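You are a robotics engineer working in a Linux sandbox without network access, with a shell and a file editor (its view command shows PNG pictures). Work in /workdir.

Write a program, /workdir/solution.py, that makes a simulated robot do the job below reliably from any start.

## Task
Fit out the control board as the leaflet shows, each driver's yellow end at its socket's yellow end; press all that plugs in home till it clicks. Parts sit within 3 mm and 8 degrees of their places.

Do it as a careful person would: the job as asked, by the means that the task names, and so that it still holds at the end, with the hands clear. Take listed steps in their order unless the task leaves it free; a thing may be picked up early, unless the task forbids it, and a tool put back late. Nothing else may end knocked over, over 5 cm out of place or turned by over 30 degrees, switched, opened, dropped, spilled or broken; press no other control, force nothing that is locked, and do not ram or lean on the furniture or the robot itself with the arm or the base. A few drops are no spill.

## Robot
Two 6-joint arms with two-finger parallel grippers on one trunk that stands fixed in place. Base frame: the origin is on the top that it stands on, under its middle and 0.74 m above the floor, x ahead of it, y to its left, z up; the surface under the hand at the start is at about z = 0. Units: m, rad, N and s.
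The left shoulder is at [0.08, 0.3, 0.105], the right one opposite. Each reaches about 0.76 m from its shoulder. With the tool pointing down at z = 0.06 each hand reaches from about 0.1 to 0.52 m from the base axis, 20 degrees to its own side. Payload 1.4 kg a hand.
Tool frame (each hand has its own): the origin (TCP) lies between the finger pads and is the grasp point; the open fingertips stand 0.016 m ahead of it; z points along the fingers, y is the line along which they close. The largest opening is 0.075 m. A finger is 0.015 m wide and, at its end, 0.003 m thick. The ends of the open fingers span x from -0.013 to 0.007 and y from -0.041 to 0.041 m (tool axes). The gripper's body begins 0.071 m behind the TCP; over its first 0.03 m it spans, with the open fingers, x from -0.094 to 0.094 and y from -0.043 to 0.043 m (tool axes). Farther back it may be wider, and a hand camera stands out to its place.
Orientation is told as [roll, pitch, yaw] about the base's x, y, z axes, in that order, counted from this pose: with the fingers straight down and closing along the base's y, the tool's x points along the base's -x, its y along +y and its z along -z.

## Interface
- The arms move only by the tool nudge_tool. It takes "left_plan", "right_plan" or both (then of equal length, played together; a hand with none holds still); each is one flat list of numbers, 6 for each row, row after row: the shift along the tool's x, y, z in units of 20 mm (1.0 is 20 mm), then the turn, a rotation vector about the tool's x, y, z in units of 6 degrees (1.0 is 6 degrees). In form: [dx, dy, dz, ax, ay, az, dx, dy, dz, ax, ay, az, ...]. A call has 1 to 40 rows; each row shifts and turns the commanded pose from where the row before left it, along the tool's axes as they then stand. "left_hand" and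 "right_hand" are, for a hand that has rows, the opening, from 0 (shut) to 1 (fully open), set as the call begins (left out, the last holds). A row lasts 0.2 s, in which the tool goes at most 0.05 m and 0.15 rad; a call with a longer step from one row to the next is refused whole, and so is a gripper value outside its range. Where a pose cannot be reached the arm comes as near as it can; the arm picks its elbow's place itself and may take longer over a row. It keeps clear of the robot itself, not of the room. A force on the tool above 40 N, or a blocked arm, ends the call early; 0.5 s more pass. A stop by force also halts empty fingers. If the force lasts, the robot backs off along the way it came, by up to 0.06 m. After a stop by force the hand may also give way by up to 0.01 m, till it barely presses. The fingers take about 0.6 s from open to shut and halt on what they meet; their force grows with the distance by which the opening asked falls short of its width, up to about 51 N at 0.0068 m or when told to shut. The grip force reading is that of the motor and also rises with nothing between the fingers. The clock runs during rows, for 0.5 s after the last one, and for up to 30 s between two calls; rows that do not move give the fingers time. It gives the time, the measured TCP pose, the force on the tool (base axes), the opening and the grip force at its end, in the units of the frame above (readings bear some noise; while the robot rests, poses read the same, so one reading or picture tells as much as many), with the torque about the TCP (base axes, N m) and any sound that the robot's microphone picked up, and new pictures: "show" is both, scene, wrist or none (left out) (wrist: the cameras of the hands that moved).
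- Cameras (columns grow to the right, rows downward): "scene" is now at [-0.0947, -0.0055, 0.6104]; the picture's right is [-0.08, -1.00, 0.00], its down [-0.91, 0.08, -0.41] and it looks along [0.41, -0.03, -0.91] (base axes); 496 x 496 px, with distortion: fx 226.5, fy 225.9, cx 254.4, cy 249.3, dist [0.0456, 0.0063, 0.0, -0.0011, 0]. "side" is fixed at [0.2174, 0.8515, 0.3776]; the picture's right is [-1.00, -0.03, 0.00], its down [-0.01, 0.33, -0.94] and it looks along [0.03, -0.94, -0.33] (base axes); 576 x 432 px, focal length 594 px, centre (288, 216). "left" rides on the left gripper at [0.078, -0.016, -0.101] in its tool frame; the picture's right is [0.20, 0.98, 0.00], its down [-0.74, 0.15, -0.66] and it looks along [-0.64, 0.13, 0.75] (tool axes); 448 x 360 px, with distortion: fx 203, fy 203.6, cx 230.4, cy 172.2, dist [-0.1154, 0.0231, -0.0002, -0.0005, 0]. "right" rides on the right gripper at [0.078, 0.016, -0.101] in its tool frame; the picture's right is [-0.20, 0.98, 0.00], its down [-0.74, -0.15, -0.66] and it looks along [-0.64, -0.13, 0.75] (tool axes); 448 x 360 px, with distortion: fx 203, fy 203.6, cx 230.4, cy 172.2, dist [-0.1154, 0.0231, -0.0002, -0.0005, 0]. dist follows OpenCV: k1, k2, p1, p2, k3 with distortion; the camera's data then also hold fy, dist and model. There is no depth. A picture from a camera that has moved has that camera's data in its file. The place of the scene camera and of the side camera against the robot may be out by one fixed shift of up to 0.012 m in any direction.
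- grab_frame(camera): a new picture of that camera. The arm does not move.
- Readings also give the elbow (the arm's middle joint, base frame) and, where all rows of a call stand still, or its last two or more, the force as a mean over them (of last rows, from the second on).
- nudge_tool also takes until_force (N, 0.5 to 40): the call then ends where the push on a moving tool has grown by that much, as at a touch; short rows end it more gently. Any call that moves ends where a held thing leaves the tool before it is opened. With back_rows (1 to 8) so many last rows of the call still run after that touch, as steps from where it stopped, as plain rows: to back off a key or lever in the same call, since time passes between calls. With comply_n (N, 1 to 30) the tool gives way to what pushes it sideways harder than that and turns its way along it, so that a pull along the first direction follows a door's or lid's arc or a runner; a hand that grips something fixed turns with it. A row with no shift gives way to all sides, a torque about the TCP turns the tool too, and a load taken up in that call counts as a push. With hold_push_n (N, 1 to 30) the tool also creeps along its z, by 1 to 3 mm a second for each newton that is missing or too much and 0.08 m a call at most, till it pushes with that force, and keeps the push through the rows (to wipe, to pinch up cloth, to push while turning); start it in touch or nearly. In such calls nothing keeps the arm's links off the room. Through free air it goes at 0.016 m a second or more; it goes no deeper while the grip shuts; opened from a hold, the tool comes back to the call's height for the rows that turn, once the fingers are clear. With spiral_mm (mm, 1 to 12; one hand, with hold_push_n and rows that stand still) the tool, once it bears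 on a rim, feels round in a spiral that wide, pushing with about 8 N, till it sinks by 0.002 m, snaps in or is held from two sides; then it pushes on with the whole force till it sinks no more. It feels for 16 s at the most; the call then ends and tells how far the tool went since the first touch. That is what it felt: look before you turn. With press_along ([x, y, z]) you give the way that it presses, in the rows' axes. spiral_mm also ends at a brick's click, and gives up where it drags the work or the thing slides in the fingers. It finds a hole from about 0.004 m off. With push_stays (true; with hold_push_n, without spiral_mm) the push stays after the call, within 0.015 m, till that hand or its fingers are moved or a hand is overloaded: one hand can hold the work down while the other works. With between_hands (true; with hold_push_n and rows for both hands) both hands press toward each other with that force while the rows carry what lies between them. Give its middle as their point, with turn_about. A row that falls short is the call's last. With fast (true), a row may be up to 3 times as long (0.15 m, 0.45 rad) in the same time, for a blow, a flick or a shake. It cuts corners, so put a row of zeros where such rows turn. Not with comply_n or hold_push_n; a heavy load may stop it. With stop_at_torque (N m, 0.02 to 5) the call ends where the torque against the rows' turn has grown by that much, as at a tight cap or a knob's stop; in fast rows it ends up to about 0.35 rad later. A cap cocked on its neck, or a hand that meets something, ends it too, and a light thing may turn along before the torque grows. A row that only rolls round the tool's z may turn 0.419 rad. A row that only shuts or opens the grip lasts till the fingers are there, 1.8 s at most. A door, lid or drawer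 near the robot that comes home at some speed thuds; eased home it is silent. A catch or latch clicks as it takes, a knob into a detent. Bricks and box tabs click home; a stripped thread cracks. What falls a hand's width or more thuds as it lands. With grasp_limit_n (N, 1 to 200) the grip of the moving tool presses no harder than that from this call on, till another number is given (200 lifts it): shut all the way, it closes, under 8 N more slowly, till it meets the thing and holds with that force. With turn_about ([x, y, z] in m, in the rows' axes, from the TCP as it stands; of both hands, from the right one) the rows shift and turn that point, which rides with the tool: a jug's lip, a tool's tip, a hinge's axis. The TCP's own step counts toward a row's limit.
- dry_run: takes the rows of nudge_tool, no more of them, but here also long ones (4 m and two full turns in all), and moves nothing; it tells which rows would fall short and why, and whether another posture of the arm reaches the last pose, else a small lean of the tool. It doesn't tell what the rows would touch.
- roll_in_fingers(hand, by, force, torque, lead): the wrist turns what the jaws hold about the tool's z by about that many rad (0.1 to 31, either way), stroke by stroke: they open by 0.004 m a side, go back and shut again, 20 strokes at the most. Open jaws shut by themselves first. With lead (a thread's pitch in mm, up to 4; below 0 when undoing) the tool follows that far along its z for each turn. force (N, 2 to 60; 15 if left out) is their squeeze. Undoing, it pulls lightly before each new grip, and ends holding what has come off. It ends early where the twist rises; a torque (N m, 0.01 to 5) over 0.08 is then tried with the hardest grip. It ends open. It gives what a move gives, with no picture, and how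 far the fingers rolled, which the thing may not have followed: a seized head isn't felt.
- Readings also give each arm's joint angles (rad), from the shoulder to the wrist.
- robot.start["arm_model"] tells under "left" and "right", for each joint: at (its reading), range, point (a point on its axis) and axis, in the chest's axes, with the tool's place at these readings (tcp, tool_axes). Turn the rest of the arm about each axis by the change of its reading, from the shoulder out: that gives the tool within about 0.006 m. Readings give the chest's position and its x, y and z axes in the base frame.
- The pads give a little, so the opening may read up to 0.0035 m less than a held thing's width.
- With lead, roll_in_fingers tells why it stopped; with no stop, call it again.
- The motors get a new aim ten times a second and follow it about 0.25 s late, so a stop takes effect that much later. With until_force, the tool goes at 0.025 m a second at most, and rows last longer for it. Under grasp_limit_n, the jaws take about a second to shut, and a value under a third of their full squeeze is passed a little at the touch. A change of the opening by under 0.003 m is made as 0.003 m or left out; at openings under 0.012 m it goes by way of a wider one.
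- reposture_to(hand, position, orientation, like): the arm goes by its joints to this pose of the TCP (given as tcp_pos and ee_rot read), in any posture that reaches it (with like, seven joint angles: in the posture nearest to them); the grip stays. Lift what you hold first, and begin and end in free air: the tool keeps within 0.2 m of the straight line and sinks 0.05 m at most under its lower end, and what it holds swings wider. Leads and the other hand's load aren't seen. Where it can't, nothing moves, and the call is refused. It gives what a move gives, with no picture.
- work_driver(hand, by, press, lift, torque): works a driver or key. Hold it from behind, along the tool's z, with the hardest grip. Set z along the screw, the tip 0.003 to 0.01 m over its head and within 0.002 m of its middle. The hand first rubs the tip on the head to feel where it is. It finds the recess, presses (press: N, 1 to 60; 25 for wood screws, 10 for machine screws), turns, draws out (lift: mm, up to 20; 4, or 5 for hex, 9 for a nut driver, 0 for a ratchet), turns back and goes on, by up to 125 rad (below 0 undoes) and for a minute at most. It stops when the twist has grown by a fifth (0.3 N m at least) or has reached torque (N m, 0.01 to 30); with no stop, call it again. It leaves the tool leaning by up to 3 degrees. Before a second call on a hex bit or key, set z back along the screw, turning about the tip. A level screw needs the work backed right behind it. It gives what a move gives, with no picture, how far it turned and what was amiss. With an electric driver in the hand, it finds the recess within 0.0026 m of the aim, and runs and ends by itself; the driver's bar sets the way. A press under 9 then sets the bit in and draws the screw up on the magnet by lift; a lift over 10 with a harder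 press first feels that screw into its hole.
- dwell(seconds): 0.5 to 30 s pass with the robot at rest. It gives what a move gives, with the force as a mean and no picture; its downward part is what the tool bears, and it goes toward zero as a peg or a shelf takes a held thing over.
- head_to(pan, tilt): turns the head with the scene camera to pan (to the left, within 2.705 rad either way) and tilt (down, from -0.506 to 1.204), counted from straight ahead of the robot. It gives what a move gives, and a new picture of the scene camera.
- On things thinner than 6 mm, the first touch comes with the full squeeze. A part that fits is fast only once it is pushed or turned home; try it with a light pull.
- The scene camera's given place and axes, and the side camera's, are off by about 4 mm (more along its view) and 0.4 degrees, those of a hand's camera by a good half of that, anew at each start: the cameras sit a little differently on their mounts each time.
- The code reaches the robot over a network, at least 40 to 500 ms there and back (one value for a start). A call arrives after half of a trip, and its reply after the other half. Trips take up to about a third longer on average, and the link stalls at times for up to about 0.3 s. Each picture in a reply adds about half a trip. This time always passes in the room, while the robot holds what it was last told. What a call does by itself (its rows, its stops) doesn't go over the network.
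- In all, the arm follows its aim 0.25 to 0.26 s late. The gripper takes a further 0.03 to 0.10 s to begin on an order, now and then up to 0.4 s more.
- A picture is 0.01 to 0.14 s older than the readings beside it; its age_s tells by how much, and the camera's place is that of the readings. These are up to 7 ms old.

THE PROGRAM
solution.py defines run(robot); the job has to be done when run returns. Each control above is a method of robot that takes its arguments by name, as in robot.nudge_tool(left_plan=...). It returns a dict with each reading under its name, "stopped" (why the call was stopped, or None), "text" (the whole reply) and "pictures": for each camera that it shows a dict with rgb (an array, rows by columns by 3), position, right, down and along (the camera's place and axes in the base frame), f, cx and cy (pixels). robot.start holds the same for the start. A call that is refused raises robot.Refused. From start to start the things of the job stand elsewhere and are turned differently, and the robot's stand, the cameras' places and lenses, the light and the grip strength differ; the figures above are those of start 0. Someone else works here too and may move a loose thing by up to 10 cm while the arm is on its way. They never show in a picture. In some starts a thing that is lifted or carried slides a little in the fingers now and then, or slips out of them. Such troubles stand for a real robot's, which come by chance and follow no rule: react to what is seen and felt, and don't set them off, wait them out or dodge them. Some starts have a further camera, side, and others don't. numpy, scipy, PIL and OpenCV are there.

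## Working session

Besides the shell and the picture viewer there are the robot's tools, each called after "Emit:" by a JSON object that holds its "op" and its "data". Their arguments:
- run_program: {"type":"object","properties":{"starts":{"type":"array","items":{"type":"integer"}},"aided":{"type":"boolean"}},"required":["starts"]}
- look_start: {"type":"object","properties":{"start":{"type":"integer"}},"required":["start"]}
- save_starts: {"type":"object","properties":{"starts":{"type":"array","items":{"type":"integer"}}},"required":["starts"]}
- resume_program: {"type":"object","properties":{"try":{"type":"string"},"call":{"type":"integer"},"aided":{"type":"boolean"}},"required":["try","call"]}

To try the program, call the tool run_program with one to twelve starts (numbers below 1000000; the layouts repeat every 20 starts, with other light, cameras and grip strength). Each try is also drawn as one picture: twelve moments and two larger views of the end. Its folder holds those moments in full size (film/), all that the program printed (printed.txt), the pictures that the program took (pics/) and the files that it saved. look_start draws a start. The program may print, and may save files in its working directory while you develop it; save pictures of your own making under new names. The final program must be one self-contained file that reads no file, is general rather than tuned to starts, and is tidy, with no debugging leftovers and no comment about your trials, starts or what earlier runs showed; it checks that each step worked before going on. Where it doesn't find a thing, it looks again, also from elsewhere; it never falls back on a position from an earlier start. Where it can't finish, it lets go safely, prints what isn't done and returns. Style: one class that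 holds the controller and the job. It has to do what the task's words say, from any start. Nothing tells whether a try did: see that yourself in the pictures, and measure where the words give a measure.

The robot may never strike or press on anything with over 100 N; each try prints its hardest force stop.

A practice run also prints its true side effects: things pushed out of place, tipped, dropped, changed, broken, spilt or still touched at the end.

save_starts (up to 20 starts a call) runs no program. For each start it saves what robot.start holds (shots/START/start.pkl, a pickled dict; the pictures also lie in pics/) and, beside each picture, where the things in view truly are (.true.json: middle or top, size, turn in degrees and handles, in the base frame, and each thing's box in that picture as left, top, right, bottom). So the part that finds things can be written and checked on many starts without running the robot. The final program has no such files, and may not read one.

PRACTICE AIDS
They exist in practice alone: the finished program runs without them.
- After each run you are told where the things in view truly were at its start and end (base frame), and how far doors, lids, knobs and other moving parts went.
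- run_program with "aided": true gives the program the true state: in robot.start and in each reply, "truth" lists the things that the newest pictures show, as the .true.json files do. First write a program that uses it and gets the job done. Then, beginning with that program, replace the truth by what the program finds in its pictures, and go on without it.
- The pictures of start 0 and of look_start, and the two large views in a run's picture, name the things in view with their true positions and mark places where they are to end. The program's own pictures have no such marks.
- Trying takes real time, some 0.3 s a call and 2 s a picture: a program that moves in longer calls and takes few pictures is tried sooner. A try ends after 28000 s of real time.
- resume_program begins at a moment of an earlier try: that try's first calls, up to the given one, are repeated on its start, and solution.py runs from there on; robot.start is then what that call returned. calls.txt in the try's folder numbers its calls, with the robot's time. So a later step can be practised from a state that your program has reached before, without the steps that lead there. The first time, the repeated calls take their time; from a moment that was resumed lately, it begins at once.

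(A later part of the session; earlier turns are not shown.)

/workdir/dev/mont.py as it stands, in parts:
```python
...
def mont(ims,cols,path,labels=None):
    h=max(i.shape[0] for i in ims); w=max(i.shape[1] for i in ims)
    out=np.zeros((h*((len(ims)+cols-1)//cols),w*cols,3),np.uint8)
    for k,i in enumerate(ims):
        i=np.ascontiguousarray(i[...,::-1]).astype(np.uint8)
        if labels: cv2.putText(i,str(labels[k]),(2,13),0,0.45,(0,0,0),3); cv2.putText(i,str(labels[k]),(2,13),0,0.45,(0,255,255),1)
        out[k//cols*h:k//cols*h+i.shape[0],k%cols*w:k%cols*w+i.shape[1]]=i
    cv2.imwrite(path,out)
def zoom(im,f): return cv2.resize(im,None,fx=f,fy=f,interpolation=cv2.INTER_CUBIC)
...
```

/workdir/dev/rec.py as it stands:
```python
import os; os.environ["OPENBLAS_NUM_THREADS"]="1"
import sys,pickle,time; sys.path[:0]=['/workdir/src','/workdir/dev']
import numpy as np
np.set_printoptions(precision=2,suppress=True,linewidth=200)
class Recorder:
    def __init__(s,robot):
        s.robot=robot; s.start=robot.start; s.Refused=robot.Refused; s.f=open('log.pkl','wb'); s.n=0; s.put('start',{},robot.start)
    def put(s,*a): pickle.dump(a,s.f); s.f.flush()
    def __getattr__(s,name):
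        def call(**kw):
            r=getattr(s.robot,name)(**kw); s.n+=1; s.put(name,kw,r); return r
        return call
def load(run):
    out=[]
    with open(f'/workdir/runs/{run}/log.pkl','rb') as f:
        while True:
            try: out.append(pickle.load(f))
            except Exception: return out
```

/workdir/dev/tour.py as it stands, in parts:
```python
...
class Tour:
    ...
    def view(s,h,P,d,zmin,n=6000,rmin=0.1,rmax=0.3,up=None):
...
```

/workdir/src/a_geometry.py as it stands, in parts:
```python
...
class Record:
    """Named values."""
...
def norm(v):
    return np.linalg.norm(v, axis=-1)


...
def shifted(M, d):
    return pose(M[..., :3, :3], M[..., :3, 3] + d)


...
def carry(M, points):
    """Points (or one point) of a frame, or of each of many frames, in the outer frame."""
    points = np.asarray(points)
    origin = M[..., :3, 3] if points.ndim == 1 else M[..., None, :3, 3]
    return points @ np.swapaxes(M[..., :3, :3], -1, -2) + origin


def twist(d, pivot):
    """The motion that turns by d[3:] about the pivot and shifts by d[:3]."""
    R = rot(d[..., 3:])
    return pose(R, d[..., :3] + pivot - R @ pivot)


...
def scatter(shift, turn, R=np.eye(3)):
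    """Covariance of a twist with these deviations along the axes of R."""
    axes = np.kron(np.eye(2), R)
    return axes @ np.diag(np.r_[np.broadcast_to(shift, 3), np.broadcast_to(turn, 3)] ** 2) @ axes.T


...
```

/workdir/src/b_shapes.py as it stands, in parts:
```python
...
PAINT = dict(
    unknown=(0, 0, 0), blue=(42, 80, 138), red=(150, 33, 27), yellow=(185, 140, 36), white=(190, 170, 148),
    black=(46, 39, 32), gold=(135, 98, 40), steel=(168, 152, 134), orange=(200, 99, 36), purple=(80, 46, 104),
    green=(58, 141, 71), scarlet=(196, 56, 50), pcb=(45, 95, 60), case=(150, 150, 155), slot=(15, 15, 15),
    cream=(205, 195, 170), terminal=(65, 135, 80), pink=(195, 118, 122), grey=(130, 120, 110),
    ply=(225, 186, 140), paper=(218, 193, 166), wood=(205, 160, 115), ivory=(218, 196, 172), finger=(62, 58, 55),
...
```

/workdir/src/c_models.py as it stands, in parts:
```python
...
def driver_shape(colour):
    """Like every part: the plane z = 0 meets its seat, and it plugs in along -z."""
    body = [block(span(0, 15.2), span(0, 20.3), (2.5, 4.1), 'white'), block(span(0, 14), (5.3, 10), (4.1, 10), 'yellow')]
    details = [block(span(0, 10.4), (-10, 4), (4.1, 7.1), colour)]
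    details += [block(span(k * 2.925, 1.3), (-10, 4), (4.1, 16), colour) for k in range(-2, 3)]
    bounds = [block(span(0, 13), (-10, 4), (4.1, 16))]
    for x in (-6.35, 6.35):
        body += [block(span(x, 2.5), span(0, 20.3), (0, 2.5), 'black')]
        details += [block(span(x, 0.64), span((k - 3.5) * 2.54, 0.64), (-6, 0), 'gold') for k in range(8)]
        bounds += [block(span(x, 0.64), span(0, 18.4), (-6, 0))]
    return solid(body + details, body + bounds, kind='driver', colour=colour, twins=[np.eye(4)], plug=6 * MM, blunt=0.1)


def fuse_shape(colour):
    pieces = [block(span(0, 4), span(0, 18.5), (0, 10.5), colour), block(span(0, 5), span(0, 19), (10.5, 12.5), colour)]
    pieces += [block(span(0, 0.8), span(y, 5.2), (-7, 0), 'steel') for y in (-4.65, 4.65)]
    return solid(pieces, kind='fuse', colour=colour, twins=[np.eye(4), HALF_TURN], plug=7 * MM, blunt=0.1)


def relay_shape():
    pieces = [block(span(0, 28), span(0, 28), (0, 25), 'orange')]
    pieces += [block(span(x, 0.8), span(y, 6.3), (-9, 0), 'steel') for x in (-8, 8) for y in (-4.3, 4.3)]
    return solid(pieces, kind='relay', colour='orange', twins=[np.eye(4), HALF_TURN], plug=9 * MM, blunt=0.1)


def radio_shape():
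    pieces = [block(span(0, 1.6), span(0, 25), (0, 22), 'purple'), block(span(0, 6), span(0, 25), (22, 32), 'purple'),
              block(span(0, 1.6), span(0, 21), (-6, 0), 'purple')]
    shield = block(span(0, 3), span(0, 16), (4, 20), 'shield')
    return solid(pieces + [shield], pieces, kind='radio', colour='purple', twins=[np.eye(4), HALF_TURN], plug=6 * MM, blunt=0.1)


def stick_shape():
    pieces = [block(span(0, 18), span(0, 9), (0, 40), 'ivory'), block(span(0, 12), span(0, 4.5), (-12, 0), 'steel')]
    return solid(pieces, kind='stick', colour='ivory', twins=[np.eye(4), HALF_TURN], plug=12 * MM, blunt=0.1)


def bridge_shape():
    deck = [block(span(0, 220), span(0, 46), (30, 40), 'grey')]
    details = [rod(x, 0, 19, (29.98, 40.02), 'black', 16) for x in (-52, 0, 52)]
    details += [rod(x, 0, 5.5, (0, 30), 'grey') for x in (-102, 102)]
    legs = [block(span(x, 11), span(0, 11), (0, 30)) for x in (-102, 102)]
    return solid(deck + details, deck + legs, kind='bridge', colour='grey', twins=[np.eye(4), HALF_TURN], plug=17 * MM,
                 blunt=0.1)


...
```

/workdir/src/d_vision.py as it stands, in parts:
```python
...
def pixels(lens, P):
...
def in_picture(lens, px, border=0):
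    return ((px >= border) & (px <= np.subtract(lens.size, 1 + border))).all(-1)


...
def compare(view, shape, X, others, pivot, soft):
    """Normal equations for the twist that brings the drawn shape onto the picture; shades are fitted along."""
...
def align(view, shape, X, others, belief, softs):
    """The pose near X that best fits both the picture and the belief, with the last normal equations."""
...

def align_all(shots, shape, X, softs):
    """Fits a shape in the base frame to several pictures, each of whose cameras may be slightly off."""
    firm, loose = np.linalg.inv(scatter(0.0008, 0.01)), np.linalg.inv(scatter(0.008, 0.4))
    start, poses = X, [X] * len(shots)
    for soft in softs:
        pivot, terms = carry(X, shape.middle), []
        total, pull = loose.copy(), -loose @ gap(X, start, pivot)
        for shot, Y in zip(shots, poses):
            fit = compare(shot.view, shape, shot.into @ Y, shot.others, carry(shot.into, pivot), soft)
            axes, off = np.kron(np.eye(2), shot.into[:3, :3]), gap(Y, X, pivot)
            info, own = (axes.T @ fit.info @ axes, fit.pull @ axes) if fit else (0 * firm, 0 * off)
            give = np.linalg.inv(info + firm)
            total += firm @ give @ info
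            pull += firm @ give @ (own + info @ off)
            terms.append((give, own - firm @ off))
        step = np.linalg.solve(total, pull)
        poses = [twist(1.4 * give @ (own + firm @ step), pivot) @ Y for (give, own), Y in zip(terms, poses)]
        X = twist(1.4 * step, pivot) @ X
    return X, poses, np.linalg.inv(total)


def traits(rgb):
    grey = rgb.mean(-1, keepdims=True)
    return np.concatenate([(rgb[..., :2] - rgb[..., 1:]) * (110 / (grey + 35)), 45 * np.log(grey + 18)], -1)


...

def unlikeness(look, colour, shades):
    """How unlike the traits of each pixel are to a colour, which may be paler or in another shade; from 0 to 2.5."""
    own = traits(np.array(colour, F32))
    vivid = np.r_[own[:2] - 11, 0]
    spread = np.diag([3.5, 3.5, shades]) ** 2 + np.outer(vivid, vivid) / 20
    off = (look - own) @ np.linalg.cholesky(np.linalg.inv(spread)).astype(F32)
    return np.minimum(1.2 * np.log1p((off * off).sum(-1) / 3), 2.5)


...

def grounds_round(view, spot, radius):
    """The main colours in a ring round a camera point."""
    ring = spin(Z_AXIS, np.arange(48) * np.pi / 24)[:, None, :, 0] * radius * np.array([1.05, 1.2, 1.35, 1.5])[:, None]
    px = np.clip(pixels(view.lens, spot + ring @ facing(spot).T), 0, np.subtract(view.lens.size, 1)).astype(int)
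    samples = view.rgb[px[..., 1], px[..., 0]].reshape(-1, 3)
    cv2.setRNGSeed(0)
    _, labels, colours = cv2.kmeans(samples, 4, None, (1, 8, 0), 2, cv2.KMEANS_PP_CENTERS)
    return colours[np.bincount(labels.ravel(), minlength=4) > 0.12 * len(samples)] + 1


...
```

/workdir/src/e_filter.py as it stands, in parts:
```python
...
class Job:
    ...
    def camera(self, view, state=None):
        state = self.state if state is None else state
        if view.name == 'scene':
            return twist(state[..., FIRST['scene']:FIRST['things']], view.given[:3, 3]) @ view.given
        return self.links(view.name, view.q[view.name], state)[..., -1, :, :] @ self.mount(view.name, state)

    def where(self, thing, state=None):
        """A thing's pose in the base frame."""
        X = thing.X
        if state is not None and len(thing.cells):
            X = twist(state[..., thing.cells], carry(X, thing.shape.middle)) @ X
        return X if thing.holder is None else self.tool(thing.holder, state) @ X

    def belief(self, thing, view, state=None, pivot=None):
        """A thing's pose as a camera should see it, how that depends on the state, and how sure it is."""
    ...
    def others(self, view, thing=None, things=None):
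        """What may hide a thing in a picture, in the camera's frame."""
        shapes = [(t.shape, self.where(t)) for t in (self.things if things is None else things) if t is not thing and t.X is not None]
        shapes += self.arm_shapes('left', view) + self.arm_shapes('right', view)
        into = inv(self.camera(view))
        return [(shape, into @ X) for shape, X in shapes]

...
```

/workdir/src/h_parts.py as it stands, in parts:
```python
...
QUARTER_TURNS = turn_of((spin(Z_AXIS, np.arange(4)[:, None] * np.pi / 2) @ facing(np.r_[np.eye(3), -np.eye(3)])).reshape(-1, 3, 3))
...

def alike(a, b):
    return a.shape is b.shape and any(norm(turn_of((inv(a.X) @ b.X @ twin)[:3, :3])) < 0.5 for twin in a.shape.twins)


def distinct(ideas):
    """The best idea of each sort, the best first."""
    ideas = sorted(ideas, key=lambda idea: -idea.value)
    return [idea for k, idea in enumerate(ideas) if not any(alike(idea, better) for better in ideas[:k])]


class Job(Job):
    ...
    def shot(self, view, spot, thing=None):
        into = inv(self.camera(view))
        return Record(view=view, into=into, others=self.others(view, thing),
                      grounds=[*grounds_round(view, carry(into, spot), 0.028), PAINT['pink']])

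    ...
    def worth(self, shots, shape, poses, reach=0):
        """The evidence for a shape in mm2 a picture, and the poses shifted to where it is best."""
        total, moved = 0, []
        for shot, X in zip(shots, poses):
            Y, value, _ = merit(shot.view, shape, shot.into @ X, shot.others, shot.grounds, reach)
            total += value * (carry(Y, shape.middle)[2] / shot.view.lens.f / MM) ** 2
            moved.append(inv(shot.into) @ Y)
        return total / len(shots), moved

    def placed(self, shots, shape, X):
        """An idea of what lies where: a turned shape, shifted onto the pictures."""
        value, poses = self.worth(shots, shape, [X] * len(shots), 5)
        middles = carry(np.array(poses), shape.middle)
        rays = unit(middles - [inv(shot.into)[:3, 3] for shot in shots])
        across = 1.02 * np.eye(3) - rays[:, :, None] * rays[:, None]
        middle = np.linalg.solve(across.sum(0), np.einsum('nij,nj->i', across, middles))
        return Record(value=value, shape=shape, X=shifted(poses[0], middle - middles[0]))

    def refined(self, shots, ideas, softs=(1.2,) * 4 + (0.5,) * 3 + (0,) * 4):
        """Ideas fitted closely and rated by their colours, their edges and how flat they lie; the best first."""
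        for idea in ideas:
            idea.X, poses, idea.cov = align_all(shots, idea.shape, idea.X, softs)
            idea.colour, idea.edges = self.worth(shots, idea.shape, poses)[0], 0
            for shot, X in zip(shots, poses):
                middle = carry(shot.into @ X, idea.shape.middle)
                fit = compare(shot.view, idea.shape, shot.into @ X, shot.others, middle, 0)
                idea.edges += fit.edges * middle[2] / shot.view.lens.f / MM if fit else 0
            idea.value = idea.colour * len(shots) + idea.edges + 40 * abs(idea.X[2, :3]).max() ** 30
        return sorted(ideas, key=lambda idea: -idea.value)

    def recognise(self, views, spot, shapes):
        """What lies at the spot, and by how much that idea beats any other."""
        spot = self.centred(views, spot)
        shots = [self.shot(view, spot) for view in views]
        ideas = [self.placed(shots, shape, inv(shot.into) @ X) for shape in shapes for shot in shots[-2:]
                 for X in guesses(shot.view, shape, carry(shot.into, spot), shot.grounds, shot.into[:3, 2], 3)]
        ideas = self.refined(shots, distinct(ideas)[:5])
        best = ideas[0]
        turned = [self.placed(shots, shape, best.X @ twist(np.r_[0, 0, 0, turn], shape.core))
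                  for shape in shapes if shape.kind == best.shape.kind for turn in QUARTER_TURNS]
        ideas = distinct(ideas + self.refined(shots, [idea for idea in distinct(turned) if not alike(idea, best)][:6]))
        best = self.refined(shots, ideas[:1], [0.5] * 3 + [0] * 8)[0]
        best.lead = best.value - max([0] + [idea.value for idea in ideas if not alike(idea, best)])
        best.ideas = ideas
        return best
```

View /workdir/v/a.png

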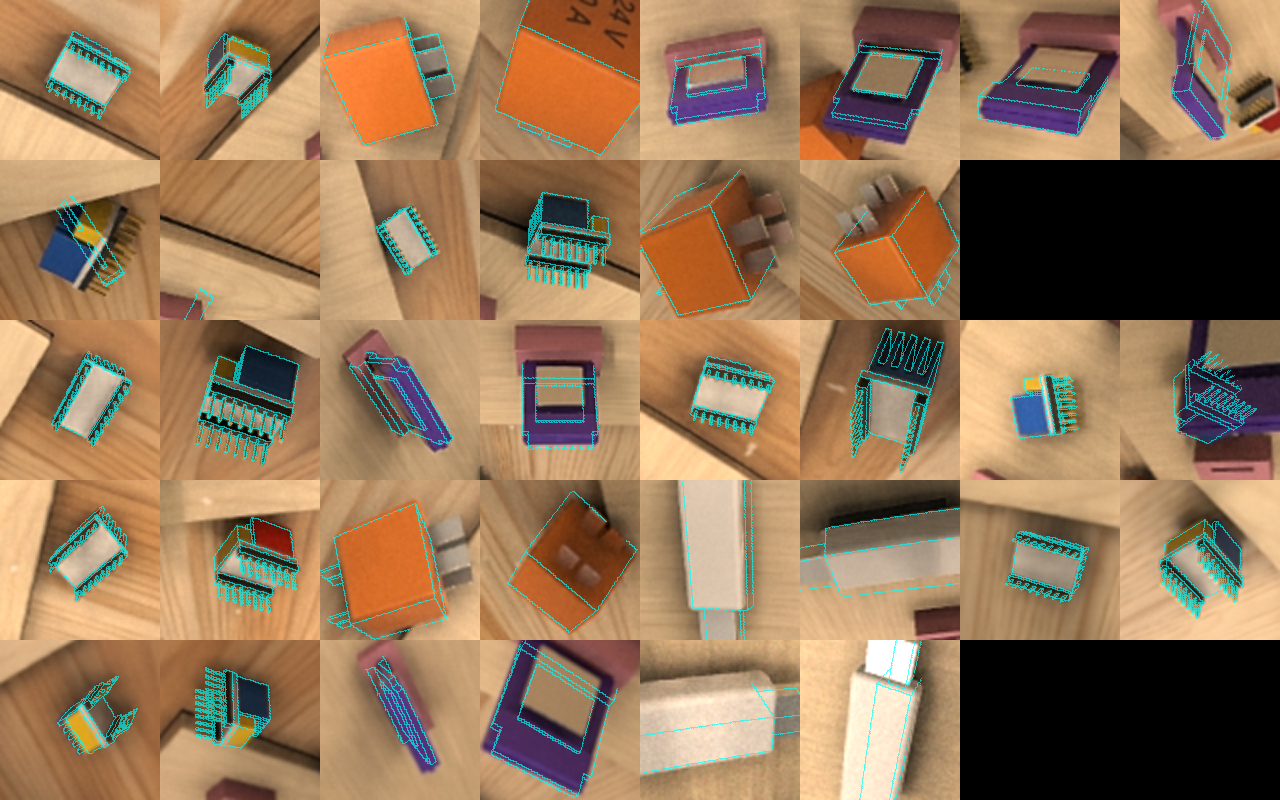

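```bash
cd /workdir; cat > dev/t18.py <<'E'
from rec import *
from h_parts import *
for s in (1,5,9,13,18,19):
    j,items=pickle.load(open(f'/tmp/p11_{s}.pkl','rb')); j.__class__=Job; Q=pickle.load(open(f'/tmp/q11_{s}.pkl','rb'))
    st=load(f'011_start{s}')[0][2]; tr=[t for t in st['truth'] if t['name'] in('parts board','control board')]
    for T in (j.board,*j.trays.values()):
        t=min(tr,key=lambda t:norm(T.X[:2,3]-t['centre'][:2])); print('  ',T.name[:4],((T.X[:3,3]-t['centre'])*1e3)[:2],end='')
    print()
    for h in HANDS:
        E=[(carry(X,sh.middle)-t['centre'])*1e3 for t,sh,X,poses,shots in Q if shots[0].view.name==h and sh.kind in('driver','fuse')]
        Z=[]
        for t,views in items:
            for v in views:
                if v.name!=h: continue
                for T in (j.board,j.trays[h]):
                    b=j.belief(T,v); m=carry(b.X,T.shape.marks); sh=in_picture(v.lens,pixels(v.lens,m),5)&(m[:,2]>.03)
                    if sh.sum()<6: continue
                    b.cov=scatter(.003,.01); f=align(v,T.shape,b.X,j.others(v,T),b,[(1,4),(0,4)])
                    if f: Z.append([T is j.board,*(j.camera(v)[:3,:3]@gap(f.X,b.X,m[sh].mean(0))[:3]*1e3)])
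        Z=np.array(Z); print(s,h,'parts',np.median(E,0),'board',np.median(Z[Z[:,0]>0,1:],0),(Z[:,0]>0).sum(),'tray',np.median(Z[Z[:,0]==0,1:],0),'mount',j.state[FIRST[h]+MOUNT][:3]*1e3)
E
python3 dev/t18.py 2>&1 | grep -v Warn
```

```text
   cont [-0.67  0.07]   part [-2.24  0.43]   part [2.44 1.31]
1 left parts [-2.38  0.6  -2.56] board [-0.09  0.37  0.22] 12 tray [-0.18  0.31 -1.03] mount [-2.08 -2.    3.64]
1 right parts [-0.81 -0.96 -2.31] board [-0.24 -0.31 -0.99] 2 tray [-0.07 -0.89 -1.92] mount [-0.97 -1.18  1.75]
   cont [-0.92  0.04]   part [-1.4   1.58]   part [1.85 2.56]
5 left parts [-1.99  0.91 -2.32] board [-0.04 -0.06 -0.06] 8 tray [ 0.08  0.04 -1.1 ] mount [ 2.73  1.21 -2.3 ]
5 right parts [-0.73 -1.33 -1.42] board [ 0.16 -0.22 -0.33] 5 tray [-0.05  0.19 -0.42] mount [-1.73  4.21  2.41]
   cont [-2.16  0.84]   part [-2.4   1.38]   part [0.81 1.59]
9 left parts [-2.25  0.84 -1.6 ] board [-0.   -0.71 -0.37] 8 tray [-0.01  0.07 -0.12] mount [ 3.04 -2.07 -1.9 ]
9 right parts [-1.06  0.69  0.45] board [-0.36 -0.85 -1.8 ] 8 tray [-0.12  0.   -0.44] mount [ 2.47  0.63 -4.45]
   cont [-0.79 -0.87]   part [-3.02  0.57]   part [ 0.48 -0.45]
13 left parts [-3.16  1.02 -1.33] board [-0.1  -0.87 -0.23] 8 tray [ 0.17 -0.13 -0.88] mount [-2.06  1.08  2.02]
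13 right parts [-0.04 -2.21 -0.66] board [ 0.36 -0.03 -0.1 ] 9 tray [ 0.18  0.12 -0.84] mount [ 2.15 -1.45 -1.76]
   cont [-0.64 -0.29]   part [-1.48  0.4 ]   part [1.56 1.06]
18 left parts [-1.36  0.05 -2.13] board [ 0.65 -0.1   0.35] 6 tray [-0.07  0.1  -0.63] mount [ 0.96  1.5  -0.81]
18 right parts [-0.55 -1.15 -1.66] board [ 0.17 -0.11 -0.22] 9 tray [-0.38 -0.18 -1.28] mount [ 2.77  0.03 -5.25]
   cont [-3.12  0.57]   part [-3.78  1.33]   part [0.14 0.08]
19 left parts [-4.43  0.81 -2.82] board [-0.53 -0.93  0.19] 10 tray [ 0.11  0.18 -0.79] mount [4.57 0.9  0.86]
19 right parts [-2.41 -0.05 -1.81] board [ 0.09 -0.52 -0.52] 7 tray [-0.41 -0.19 -1.13] mount [-3.42 -0.74 -0.23]
```

```bash
cd /workdir; python3 - <<'E'
p='src/d_vision.py'; s=open(p).read()
old=s[s.index("def unlikeness("):s.index("def grounds_round(")]
new='''def unlikeness(look, colour, shadow):
    """How unlike the traits of each pixel are to a colour, lit or in shadow at some cost; from 0 to 2.5."""
    least = 2.5
    for shade, cost in ((np.array(colour), 0), (np.multiply(colour, [0.5, 0.44, 0.37]) + [7, 5, 3], shadow)):
        own = traits(shade.astype(F32))
        vivid = np.r_[own[:2] - 11, 0]
        spread = np.diag([3.3, 3.3, 12]) ** 2 + np.outer(vivid, vivid) / 20
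        off = (look - own) @ np.linalg.cholesky(np.linalg.inv(spread)).astype(F32)
        least = np.minimum(least, cost + 1.2 * np.log1p((off * off).sum(-1) / 3))
    return least


def evidence(rgb, paints, grounds):
    """How much each pixel speaks for each paint rather than for one of the background colours."""
    look = traits(rgb)
    ground = np.min([unlikeness(look, colour, 0.8) for colour in grounds], 0)
    return np.stack([ground - unlikeness(look, PAINT[paint], 0.2) for paint in paints], -1)


'''
s=s.replace(old,new); open(p,'w').write(s)
p='src/e_filter.py'; s=open(p).read()
s=s.replace("""        shapes = [(t.shape, self.where(t)) for t in (self.things if things is None else things) if t is not thing and t.X is not None]
""","""        shapes = [(t.shape, shifted(self.where(t), -0.003 * Z_AXIS * (t in self.trays.values())))
                  for t in (self.things if things is None else things) if t is not thing and t.X is not None]
""")
open(p,'w').write(s)
p='src/h_parts.py'; s=open(p).read()
s=s.replace("idea.value = idea.colour * len(shots) + idea.edges + 40 * abs(idea.X[2, :3]).max() ** 30","idea.value = idea.colour * len(shots) + 0.3 * idea.edges + 150 * lying(idea.shape, idea.X)")
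s=s.replace("def alike(",'''def lying(shape, X):
    """How like a pose is to one in which the shape usually lies, from 0 to 1."""
    return max(0, (shape.ups @ X[2, :3]).max()) ** 20


def alike(''')
s=s.replace("return Record(value=value, shape=shape,","return Record(value=value * len(shots) + 150 * lying(shape, X), shape=shape,")
open(p,'w').write(s)
p='src/c_models.py'; s=open(p).read()
s=s.replace("plug=6 * MM, blunt=0.1)\n\n\ndef fuse","plug=6 * MM, blunt=0.1,\n                 ups=np.array([X_AXIS, -X_AXIS, Y_AXIS, -Y_AXIS, -Z_AXIS]))\n\n\ndef fuse")
s=s.replace("plug=7 * MM, blunt=0.1)","plug=7 * MM, blunt=0.1,\n                 ups=np.array([X_AXIS, -X_AXIS]))")
s=s.replace("plug=9 * MM, blunt=0.1)","plug=9 * MM, blunt=0.1,\n                 ups=np.r_[np.eye(3), -np.eye(3)])")
s=s.replace("HALF_TURN], plug=6 * MM, blunt=0.1)","HALF_TURN], plug=6 * MM, blunt=0.1,\n                 ups=np.array([X_AXIS, -X_AXIS, Z_AXIS]))")
s=s.replace("plug=12 * MM, blunt=0.1)","plug=12 * MM, blunt=0.1,\n                 ups=np.array([Y_AXIS, -Y_AXIS]))")
s=s.replace("plug=17 * MM,\n                 blunt=0.1)","plug=17 * MM,\n                 blunt=0.1, ups=np.array([Y_AXIS, -Y_AXIS, Z_AXIS, -Z_AXIS]))")
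open(p,'w').write(s)
E
(python3 dev/t15.py v/a.png 2 1 9 12 > /tmp/o1 & python3 dev/t15.py v/b.png 2 5 13 18 19 >/tmp/o2; wait); cat /tmp/o1 /tmp/o2;  (python3 dev/t15.py v/a.png 3 1 9 12 > /tmp/o1 & python3 dev/t15.py v/b.png 3 5 13 18 19 >/tmp/o2; wait); cat /tmp/o1 /tmp/o2
```

```text
1 axis 180 | driv blu 178 x0.02 e[-3  0 -2] v1105 c334 e955 lead -1 alt dri red 333 969
1 bed  90 | rela ora 90 x1.00 e[-1  0 -5] v4725 c2363 e-503 lead 79 alt rel ora 2312 -431
1 memo 90 | stic ivo 90 x0.06 e[-1 -4 -5] v2363 c1128 e-126 lead 84 alt sti ivo 1088 341
12 axis 93 | driv blu 87 x1.00 e[-2 -2  0] v-343 c-116 e-856 lead -343 alt fus blu 19 -585
12 bed  90 | rela ora 90 x0.00 e[ 5 10 -4] v4422 c2210 e-496 lead 25 alt rel ora 2148 -167
12 memo 90 | stic ivo 91 x0.05 e[ 0 -3 -7] v2469 c1114 e319 lead 500 alt sti ivo 1092 -719
2.8308997258484845
13 axis 93 | driv blu 93 x0.99 e[-3  0  1] v460 c203 e-274 lead 84 alt rad pur 257 -462
13 extr 180 | driv red 179 x0.01 e[-3  1  0] v958 c236 e1120 lead 61 alt dri blu 208 1100
13 bed  103 | rela ora 78 x0.23 e[ 3  9 -4] v4345 c2223 e-525 lead 61 alt rel ora 2206 -619
18 axis 180 | driv blu 178 x0.02 e[-1  1  0] v986 c312 e706 lead 50 alt dri red 284 723
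2.8986866099999995
1 axis 180 | driv blu 178 x0.02 e[-3  1 -2] v1583 c315 e1627 lead 48 alt dri red 296 1652
12 axis 93 | fuse blu 23 x0.24 e[ -6 -20 -15] v-77 c-23 e-24 lead -77 alt fus sca -61 -100
12 radi 0 | radi pur 13 x0.23 e[ 0  1 -6] v727 c231 e-172 lead 202 alt rad pur 273 -986
4.239213147545454
13 extr 180 | driv red 179 x0.01 e[-4  1  0] v1427 c272 e1532 lead 69 alt dri blu 252 1500
13 bed  103 | rela ora 78 x0.95 e[ 3  8 -4] v6308 c2180 e-972 lead 54 alt rel ora 2152 -870
13 memo 90 | stic ivo 93 x0.43 e[ 2 -3 -7] v2055 c903 e-2249 lead -642 alt sti ivo 1057 -1579
4.592286020772726
```

```bash
cd /workdir; python3 dev/t15.py v/b.png 3 13 >/dev/null; cat > dev/t19.py <<'E'
from rec import *
from mont import *
from h_parts import *
ims=[]
for s in (13,19,12):
    for t,sh,X,poses,shots in pickle.load(open(f'/tmp/q11_{s}.pkl','rb')):
        if sh.kind!='stick': continue
        for so in shots:
            v=so.view; px=pixels(v.lens,carry(so.into,t['centre'])); ims.append(zoom(np.clip(cv2.getRectSubPix(v.rgb,(120,120),tuple(px)),0,255).astype(np.uint8),2))
mont(ims,6,'v/a.png'); a,b=cv2.imread('v/a.png'),cv2.imread('v/b.png'); cv2.imwrite('v/a.png',np.vstack([a,b]))
E
python3 dev/t19.py
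```

```text
(no output)
```

View /workdir/v/a.png

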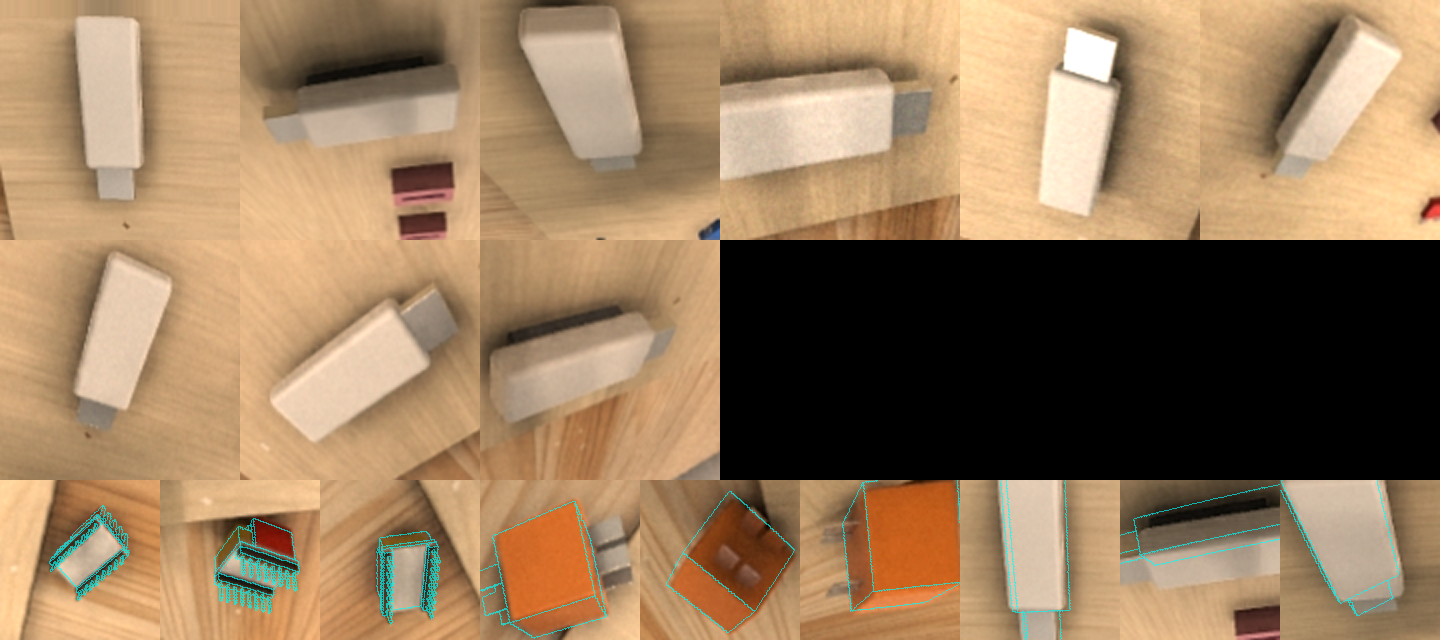

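```bash
cd /workdir; cat > dev/t20.py <<'E'
from rec import *
from h_parts import *
for s,N in ((13,3),(12,2),(1,2)):
    j,items=pickle.load(open(f'/tmp/p11_{s}.pkl','rb')); j.__class__=Job
    t,views=[i for i in items if i[0]['name'][:3]=='bed'][0]; sh=relay_shape(); c=np.array(t['centre'])
    b=j.recognise(views[:N],c,[sh]); shots=[j.shot(v,c) for v in views[:N]]
    T=distinct([j.placed(shots,sh,b.X@twist(np.r_[0,0,0,u],sh.core)) for u in QUARTER_TURNS])
    for i in T: i.v0=i.value
    for i in j.refined(shots,T)[:7]: print(s,int(i.v0),int(i.value),int(i.colour),int(i.edges),'e',int(norm(carry(i.X,sh.middle)-c)*1e3),i.X[2,:3])
E
python3 dev/t20.py
```

```text
13 6593 6339 2190 -967 e 9 [0.95 0.23 0.2 ]
13 6524 6284 2163 -869 e 9 [-0.23  0.95  0.2 ]
13 6272 6142 2089 -600 e 3 [ 0.95 -0.23 -0.21]
13 6070 5656 1999 -1327 e 3 [ 0.22  0.95 -0.21]
13 6293 5585 2022 -1769 e 8 [ 0.23 -0.23  0.94]
13 6017 5232 1945 -2182 e 5 [0.25 0.95 0.2 ]
13 5433 4823 1821 -2316 e 8 [-0.24  0.95 -0.2 ]
12 4527 4412 2205 -498 e 11 [ 0.    1.   -0.02]
12 4396 4389 2145 -170 e 4 [1.   0.   0.01]
12 4469 4344 2177 -534 e 11 [ 1.   -0.   -0.02]
12 4187 4059 2040 -568 e 4 [-0.    1.    0.02]
12 4336 3810 2039 -1361 e 9 [-0.09  0.    1.  ]
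12 4018 3483 1906 -1560 e 9 [ 0.09  1.   -0.03]
12 3776 3286 1805 -1553 e 10 [-0.07  1.    0.02]
1 4879 4748 2374 -500 e 4 [ 1.   -0.01 -0.02]
1 4757 4657 2318 -431 e 5 [-0.01 -1.   -0.02]
1 4541 4167 2185 -1157 e 9 [0.06 0.01 1.  ]
1 4005 3915 1949 -446 e 11 [ 0.   -1.    0.02]
1 3654 3532 1760 -460 e 11 [1.   0.   0.02]
1 3985 3381 1930 -2063 e 7 [-0.07 -1.    0.04]
1 3885 3305 1859 -1842 e 8 [ 0.08 -1.    0.02]
```

```bash
cd /workdir; python3 - <<'E'
p='src/d_vision.py'; s=open(p).read()
s=s.replace("""    return np.stack([ground - unlikeness(look, PAINT[paint], 0.2) for paint in paints], -1)
""","""    signs = np.stack([ground - unlikeness(look, PAINT[paint], 0.2) for paint in paints], -1)
    if 'steel' in paints:  # It mirrors the other paints.
        steel = signs[..., paints.index('steel')]
        np.maximum(steel, signs.max(-1) - 0.4, out=steel)
    return signs
""")
s=s.replace("def align_all(shots, shape, X, softs):","def align_all(shots, shape, X, softs, tilt=0.4):")
s=s.replace("np.linalg.inv(scatter(0.0008, 0.01)), np.linalg.inv(scatter(0.008, 0.4))","np.linalg.inv(scatter(0.0008, 0.005)), np.linalg.inv(scatter(0.008, [tilt, tilt, 0.4]))")
open(p,'w').write(s)
p='src/h_parts.py'; s=open(p).read()
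old=s[s.index("    def refined("):s.index("    def recognise(")]
new='''    def refined(self, shots, idea, softs=(1.2,) * 4 + (0.5,) * 3 + (0,) * 4, flat=False):
        """An idea fitted closely, and rated by its colours, its edges and how flat it lies."""
        shape, X, edges = idea.shape, idea.X, 0
        if flat:
            up = X[:3, :3] @ shape.ups[np.argmax(shape.ups @ X[2, :3])]
            X = twist(np.r_[0, 0, 0, np.cross(up, Z_AXIS)], carry(X, shape.middle)) @ X
        X, poses, cov = align_all(shots, shape, X, softs, 0.002 if flat else 0.4)
        for shot, Y in zip(shots, poses):
            middle = carry(shot.into @ Y, shape.middle)
            fit = compare(shot.view, shape, shot.into @ Y, shot.others, middle, 0)
            edges += fit.edges * middle[2] / shot.view.lens.f / MM if fit else 0
        colour = self.worth(shots, shape, poses)[0]
        return Record(value=colour * len(shots) + 0.4 * edges + 150 * lying(shape, X), shape=shape, X=X, colour=colour, edges=edges)

'''
s=s.replace(old,new)
old=s[s.index("        ideas = self.refined(shots, distinct"):]
new='''        ideas = distinct([self.refined(shots, idea) for idea in distinct(ideas)[:5]])
        best = ideas[0]
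        turned = [self.placed(shots, shape, best.X @ twist(np.r_[0, 0, 0, turn], shape.core))
                  for shape in shapes if shape.kind == best.shape.kind for turn in QUARTER_TURNS]
        ideas = distinct(ideas + [self.refined(shots, idea) for idea in distinct(turned)[:7] if not alike(idea, best)])
        ideas = distinct(ideas + [self.refined(shots, ideas[0], [0.5] * 3 + [0] * 7, flat) for flat in (False, True)])
        ideas[0].lead = ideas[0].value - max([0] + [idea.value for idea in ideas[1:]])
        ideas[0].ideas = ideas
        return ideas[0]
'''
s=s.replace(old,new)
open(p,'w').write(s)
E
(python3 dev/t15.py v/a.png 2 1 9 12 > /tmp/o1 & python3 dev/t15.py v/b.png 2 5 13 18 19 >/tmp/o2; wait); cat /tmp/o1 /tmp/o2;  (python3 dev/t15.py v/a.png 3 1 9 12 > /tmp/o1 & python3 dev/t15.py v/b.png 3 5 13 18 19 >/tmp/o2; wait); cat /tmp/o1 /tmp/o2
```

```text
1 axis 180 | driv blu 179 x0.01 e[-2  0 -2] v1209 c337 e962 lead 10 alt dri red 333 955
1 bed  90 | rela ora 90 x1.00 e[-1  0 -5] v4685 c2369 e-505 lead 80 alt rel ora 2314 -433
1 memo 90 | stic ivo 90 x0.07 e[-1 -4 -5] v2344 c1129 e-143 lead 42 alt sti ivo 1088 310
12 axis 93 | driv blu 93 x1.00 e[-3 -1  1] v-159 c-68 e-420 lead -159 alt fus blu 19 -588
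12 bed  90 | rela ora 89 x1.00 e[ 0  2 -4] v4412 c2166 e-177 lead 35 alt rel ora 2213 -497
3.2089584419999992
13 extr 180 | driv red 179 x0.01 e[-3  1  0] v1073 c236 e1125 lead 66 alt dri blu 208 1101
13 bed  103 | rela ora 78 x0.23 e[ 3  9 -4] v4303 c2229 e-526 lead 65 alt rel ora 2216 -626
18 axis 180 | driv blu 178 x0.03 e[-1  1  0] v1067 c312 e733 lead 62 alt dri red 284 715
18 memo 90 | stic ivo 91 x0.06 e[-1  0 -4] v1991 c1087 e-814 lead 72 alt sti ivo 1022 -324
3.2548027380454543
1 axis 180 | driv blu 178 x0.02 e[-3  1 -2] v1759 c316 e1654 lead 62 alt dri red 296 1646
12 axis 93 | fuse blu 98 x0.99 e[ -5 -17  -9] v41 c-25 e-9 lead 41 alt fus blu -32 70
4.556861933242426
13 extr 180 | driv red 179 x0.01 e[-4  1  0] v1581 c271 e1541 lead 72 alt dri blu 252 1506
13 bed  103 | rela ora 78 x0.95 e[ 3  8 -4] v6233 c2189 e-978 lead 30 alt rel ora 2131 -620
4.769820917954545
```

```bash
cd /workdir; cat > dev/t20.py <<'E'
from rec import *
from mont import *
from h_parts import *
ims=[]
for s in (13,12):
    j,items=pickle.load(open(f'/tmp/p11_{s}.pkl','rb')); j.__class__=Job
    t,views=[i for i in items if i[0]['name'][:3]=='bed'][0]; sh=relay_shape(); c=np.array(t['centre'])
    for v in views:
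        so=j.shot(v,c); px=pixels(v.lens,carry(so.into,c)); im=cv2.getRectSubPix(v.rgb,(110,110),tuple(px)); e=evidence(im,sh.names,so.grounds); print(np.array(so.grounds).astype(int).tolist())
        ims.append(zoom(np.vstack([np.clip(im,0,255),np.repeat(e[...,1:]*50+128,3,-1)]).astype(np.uint8),2))
mont(ims,6,'v/a.png')
E
python3 dev/t20.py
```

```text
[[205, 164, 120], [245, 199, 148], [189, 148, 106], [195, 118, 122]]
[[185, 142, 97], [162, 123, 83], [205, 163, 117], [195, 118, 122]]
[[196, 155, 110], [216, 172, 126], [183, 136, 90], [195, 118, 122]]
[[200, 161, 119], [169, 135, 96], [187, 150, 110], [195, 118, 122]]
[[164, 127, 89], [204, 166, 122], [149, 107, 68], [181, 144, 104], [195, 118, 122]]
[[189, 149, 110], [218, 177, 132], [166, 127, 91], [195, 118, 122]]
```

View /workdir/v/a.png

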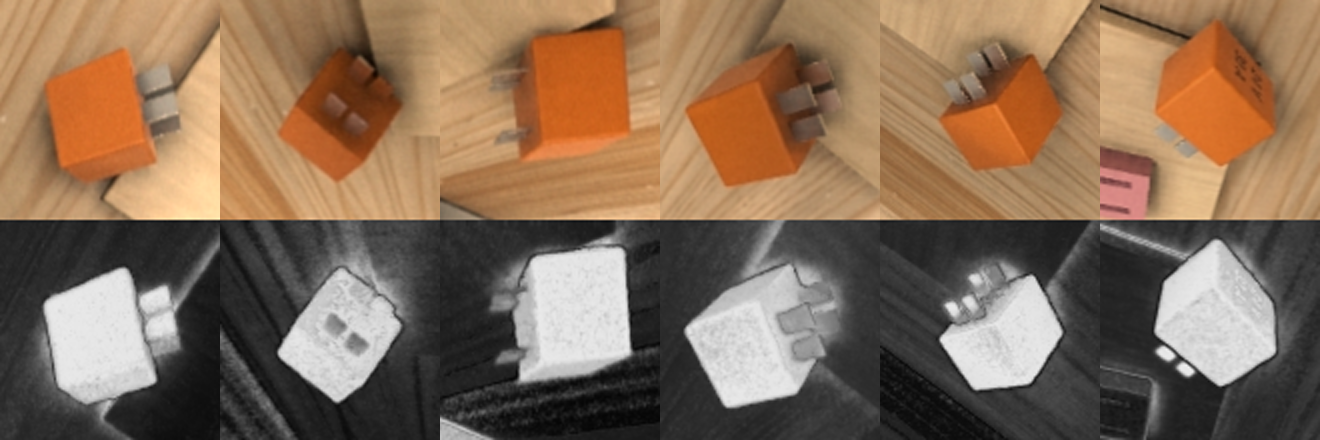

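```bash
cd /workdir; python3 - <<'E'
p='src/h_parts.py'; s=open(p).read()
s=s.replace("""        return Record(view=view, into=into, others=self.others(view, thing),
""","""        return Record(view=view, into=into, others=self.others(view, thing), grain=carry(into, spot)[2] / view.lens.f / MM,
""")
s=s.replace("total += value * (carry(Y, shape.middle)[2] / shot.view.lens.f / MM) ** 2","total += value * shot.grain ** 2")
s=s.replace("fit.edges * middle[2] / shot.view.lens.f / MM","fit.edges * shot.grain")
open(p,'w').write(s)
E
(python3 dev/t15.py v/a.png 2 1 9 12 > /tmp/o1 & python3 dev/t15.py v/b.png 2 5 13 18 19 >/tmp/o2; wait); cat /tmp/o1 /tmp/o2
```

```text
1 axis 180 | driv blu 179 x0.01 e[-2  0 -2] v1228 c344 e973 lead 9 alt dri red 341 967
1 bed  90 | rela ora 90 x1.00 e[-1  0 -5] v4468 c2258 e-492 lead 89 alt rel ora 2198 -420
1 memo 90 | stic ivo 90 x0.07 e[-1 -4 -5] v2402 c1157 e-138 lead 43 alt sti ivo 1115 320
12 axis 93 | driv blu 93 x1.00 e[-3 -1  1] v-179 c-77 e-427 lead -179 alt fus blu 9 -569
3.2623670797272735
13 extr 180 | driv red 179 x0.01 e[-3  1  0] v1076 c237 e1126 lead 66 alt dri blu 209 1103
18 axis 180 | driv blu 178 x0.03 e[-1  1  0] v1040 c301 e720 lead 61 alt dri red 274 702
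18 memo 90 | stic ivo 91 x0.06 e[-1  0 -4] v1968 c1070 e-785 lead 15 alt sti ivo 1033 -298
3.3077492664772734
```

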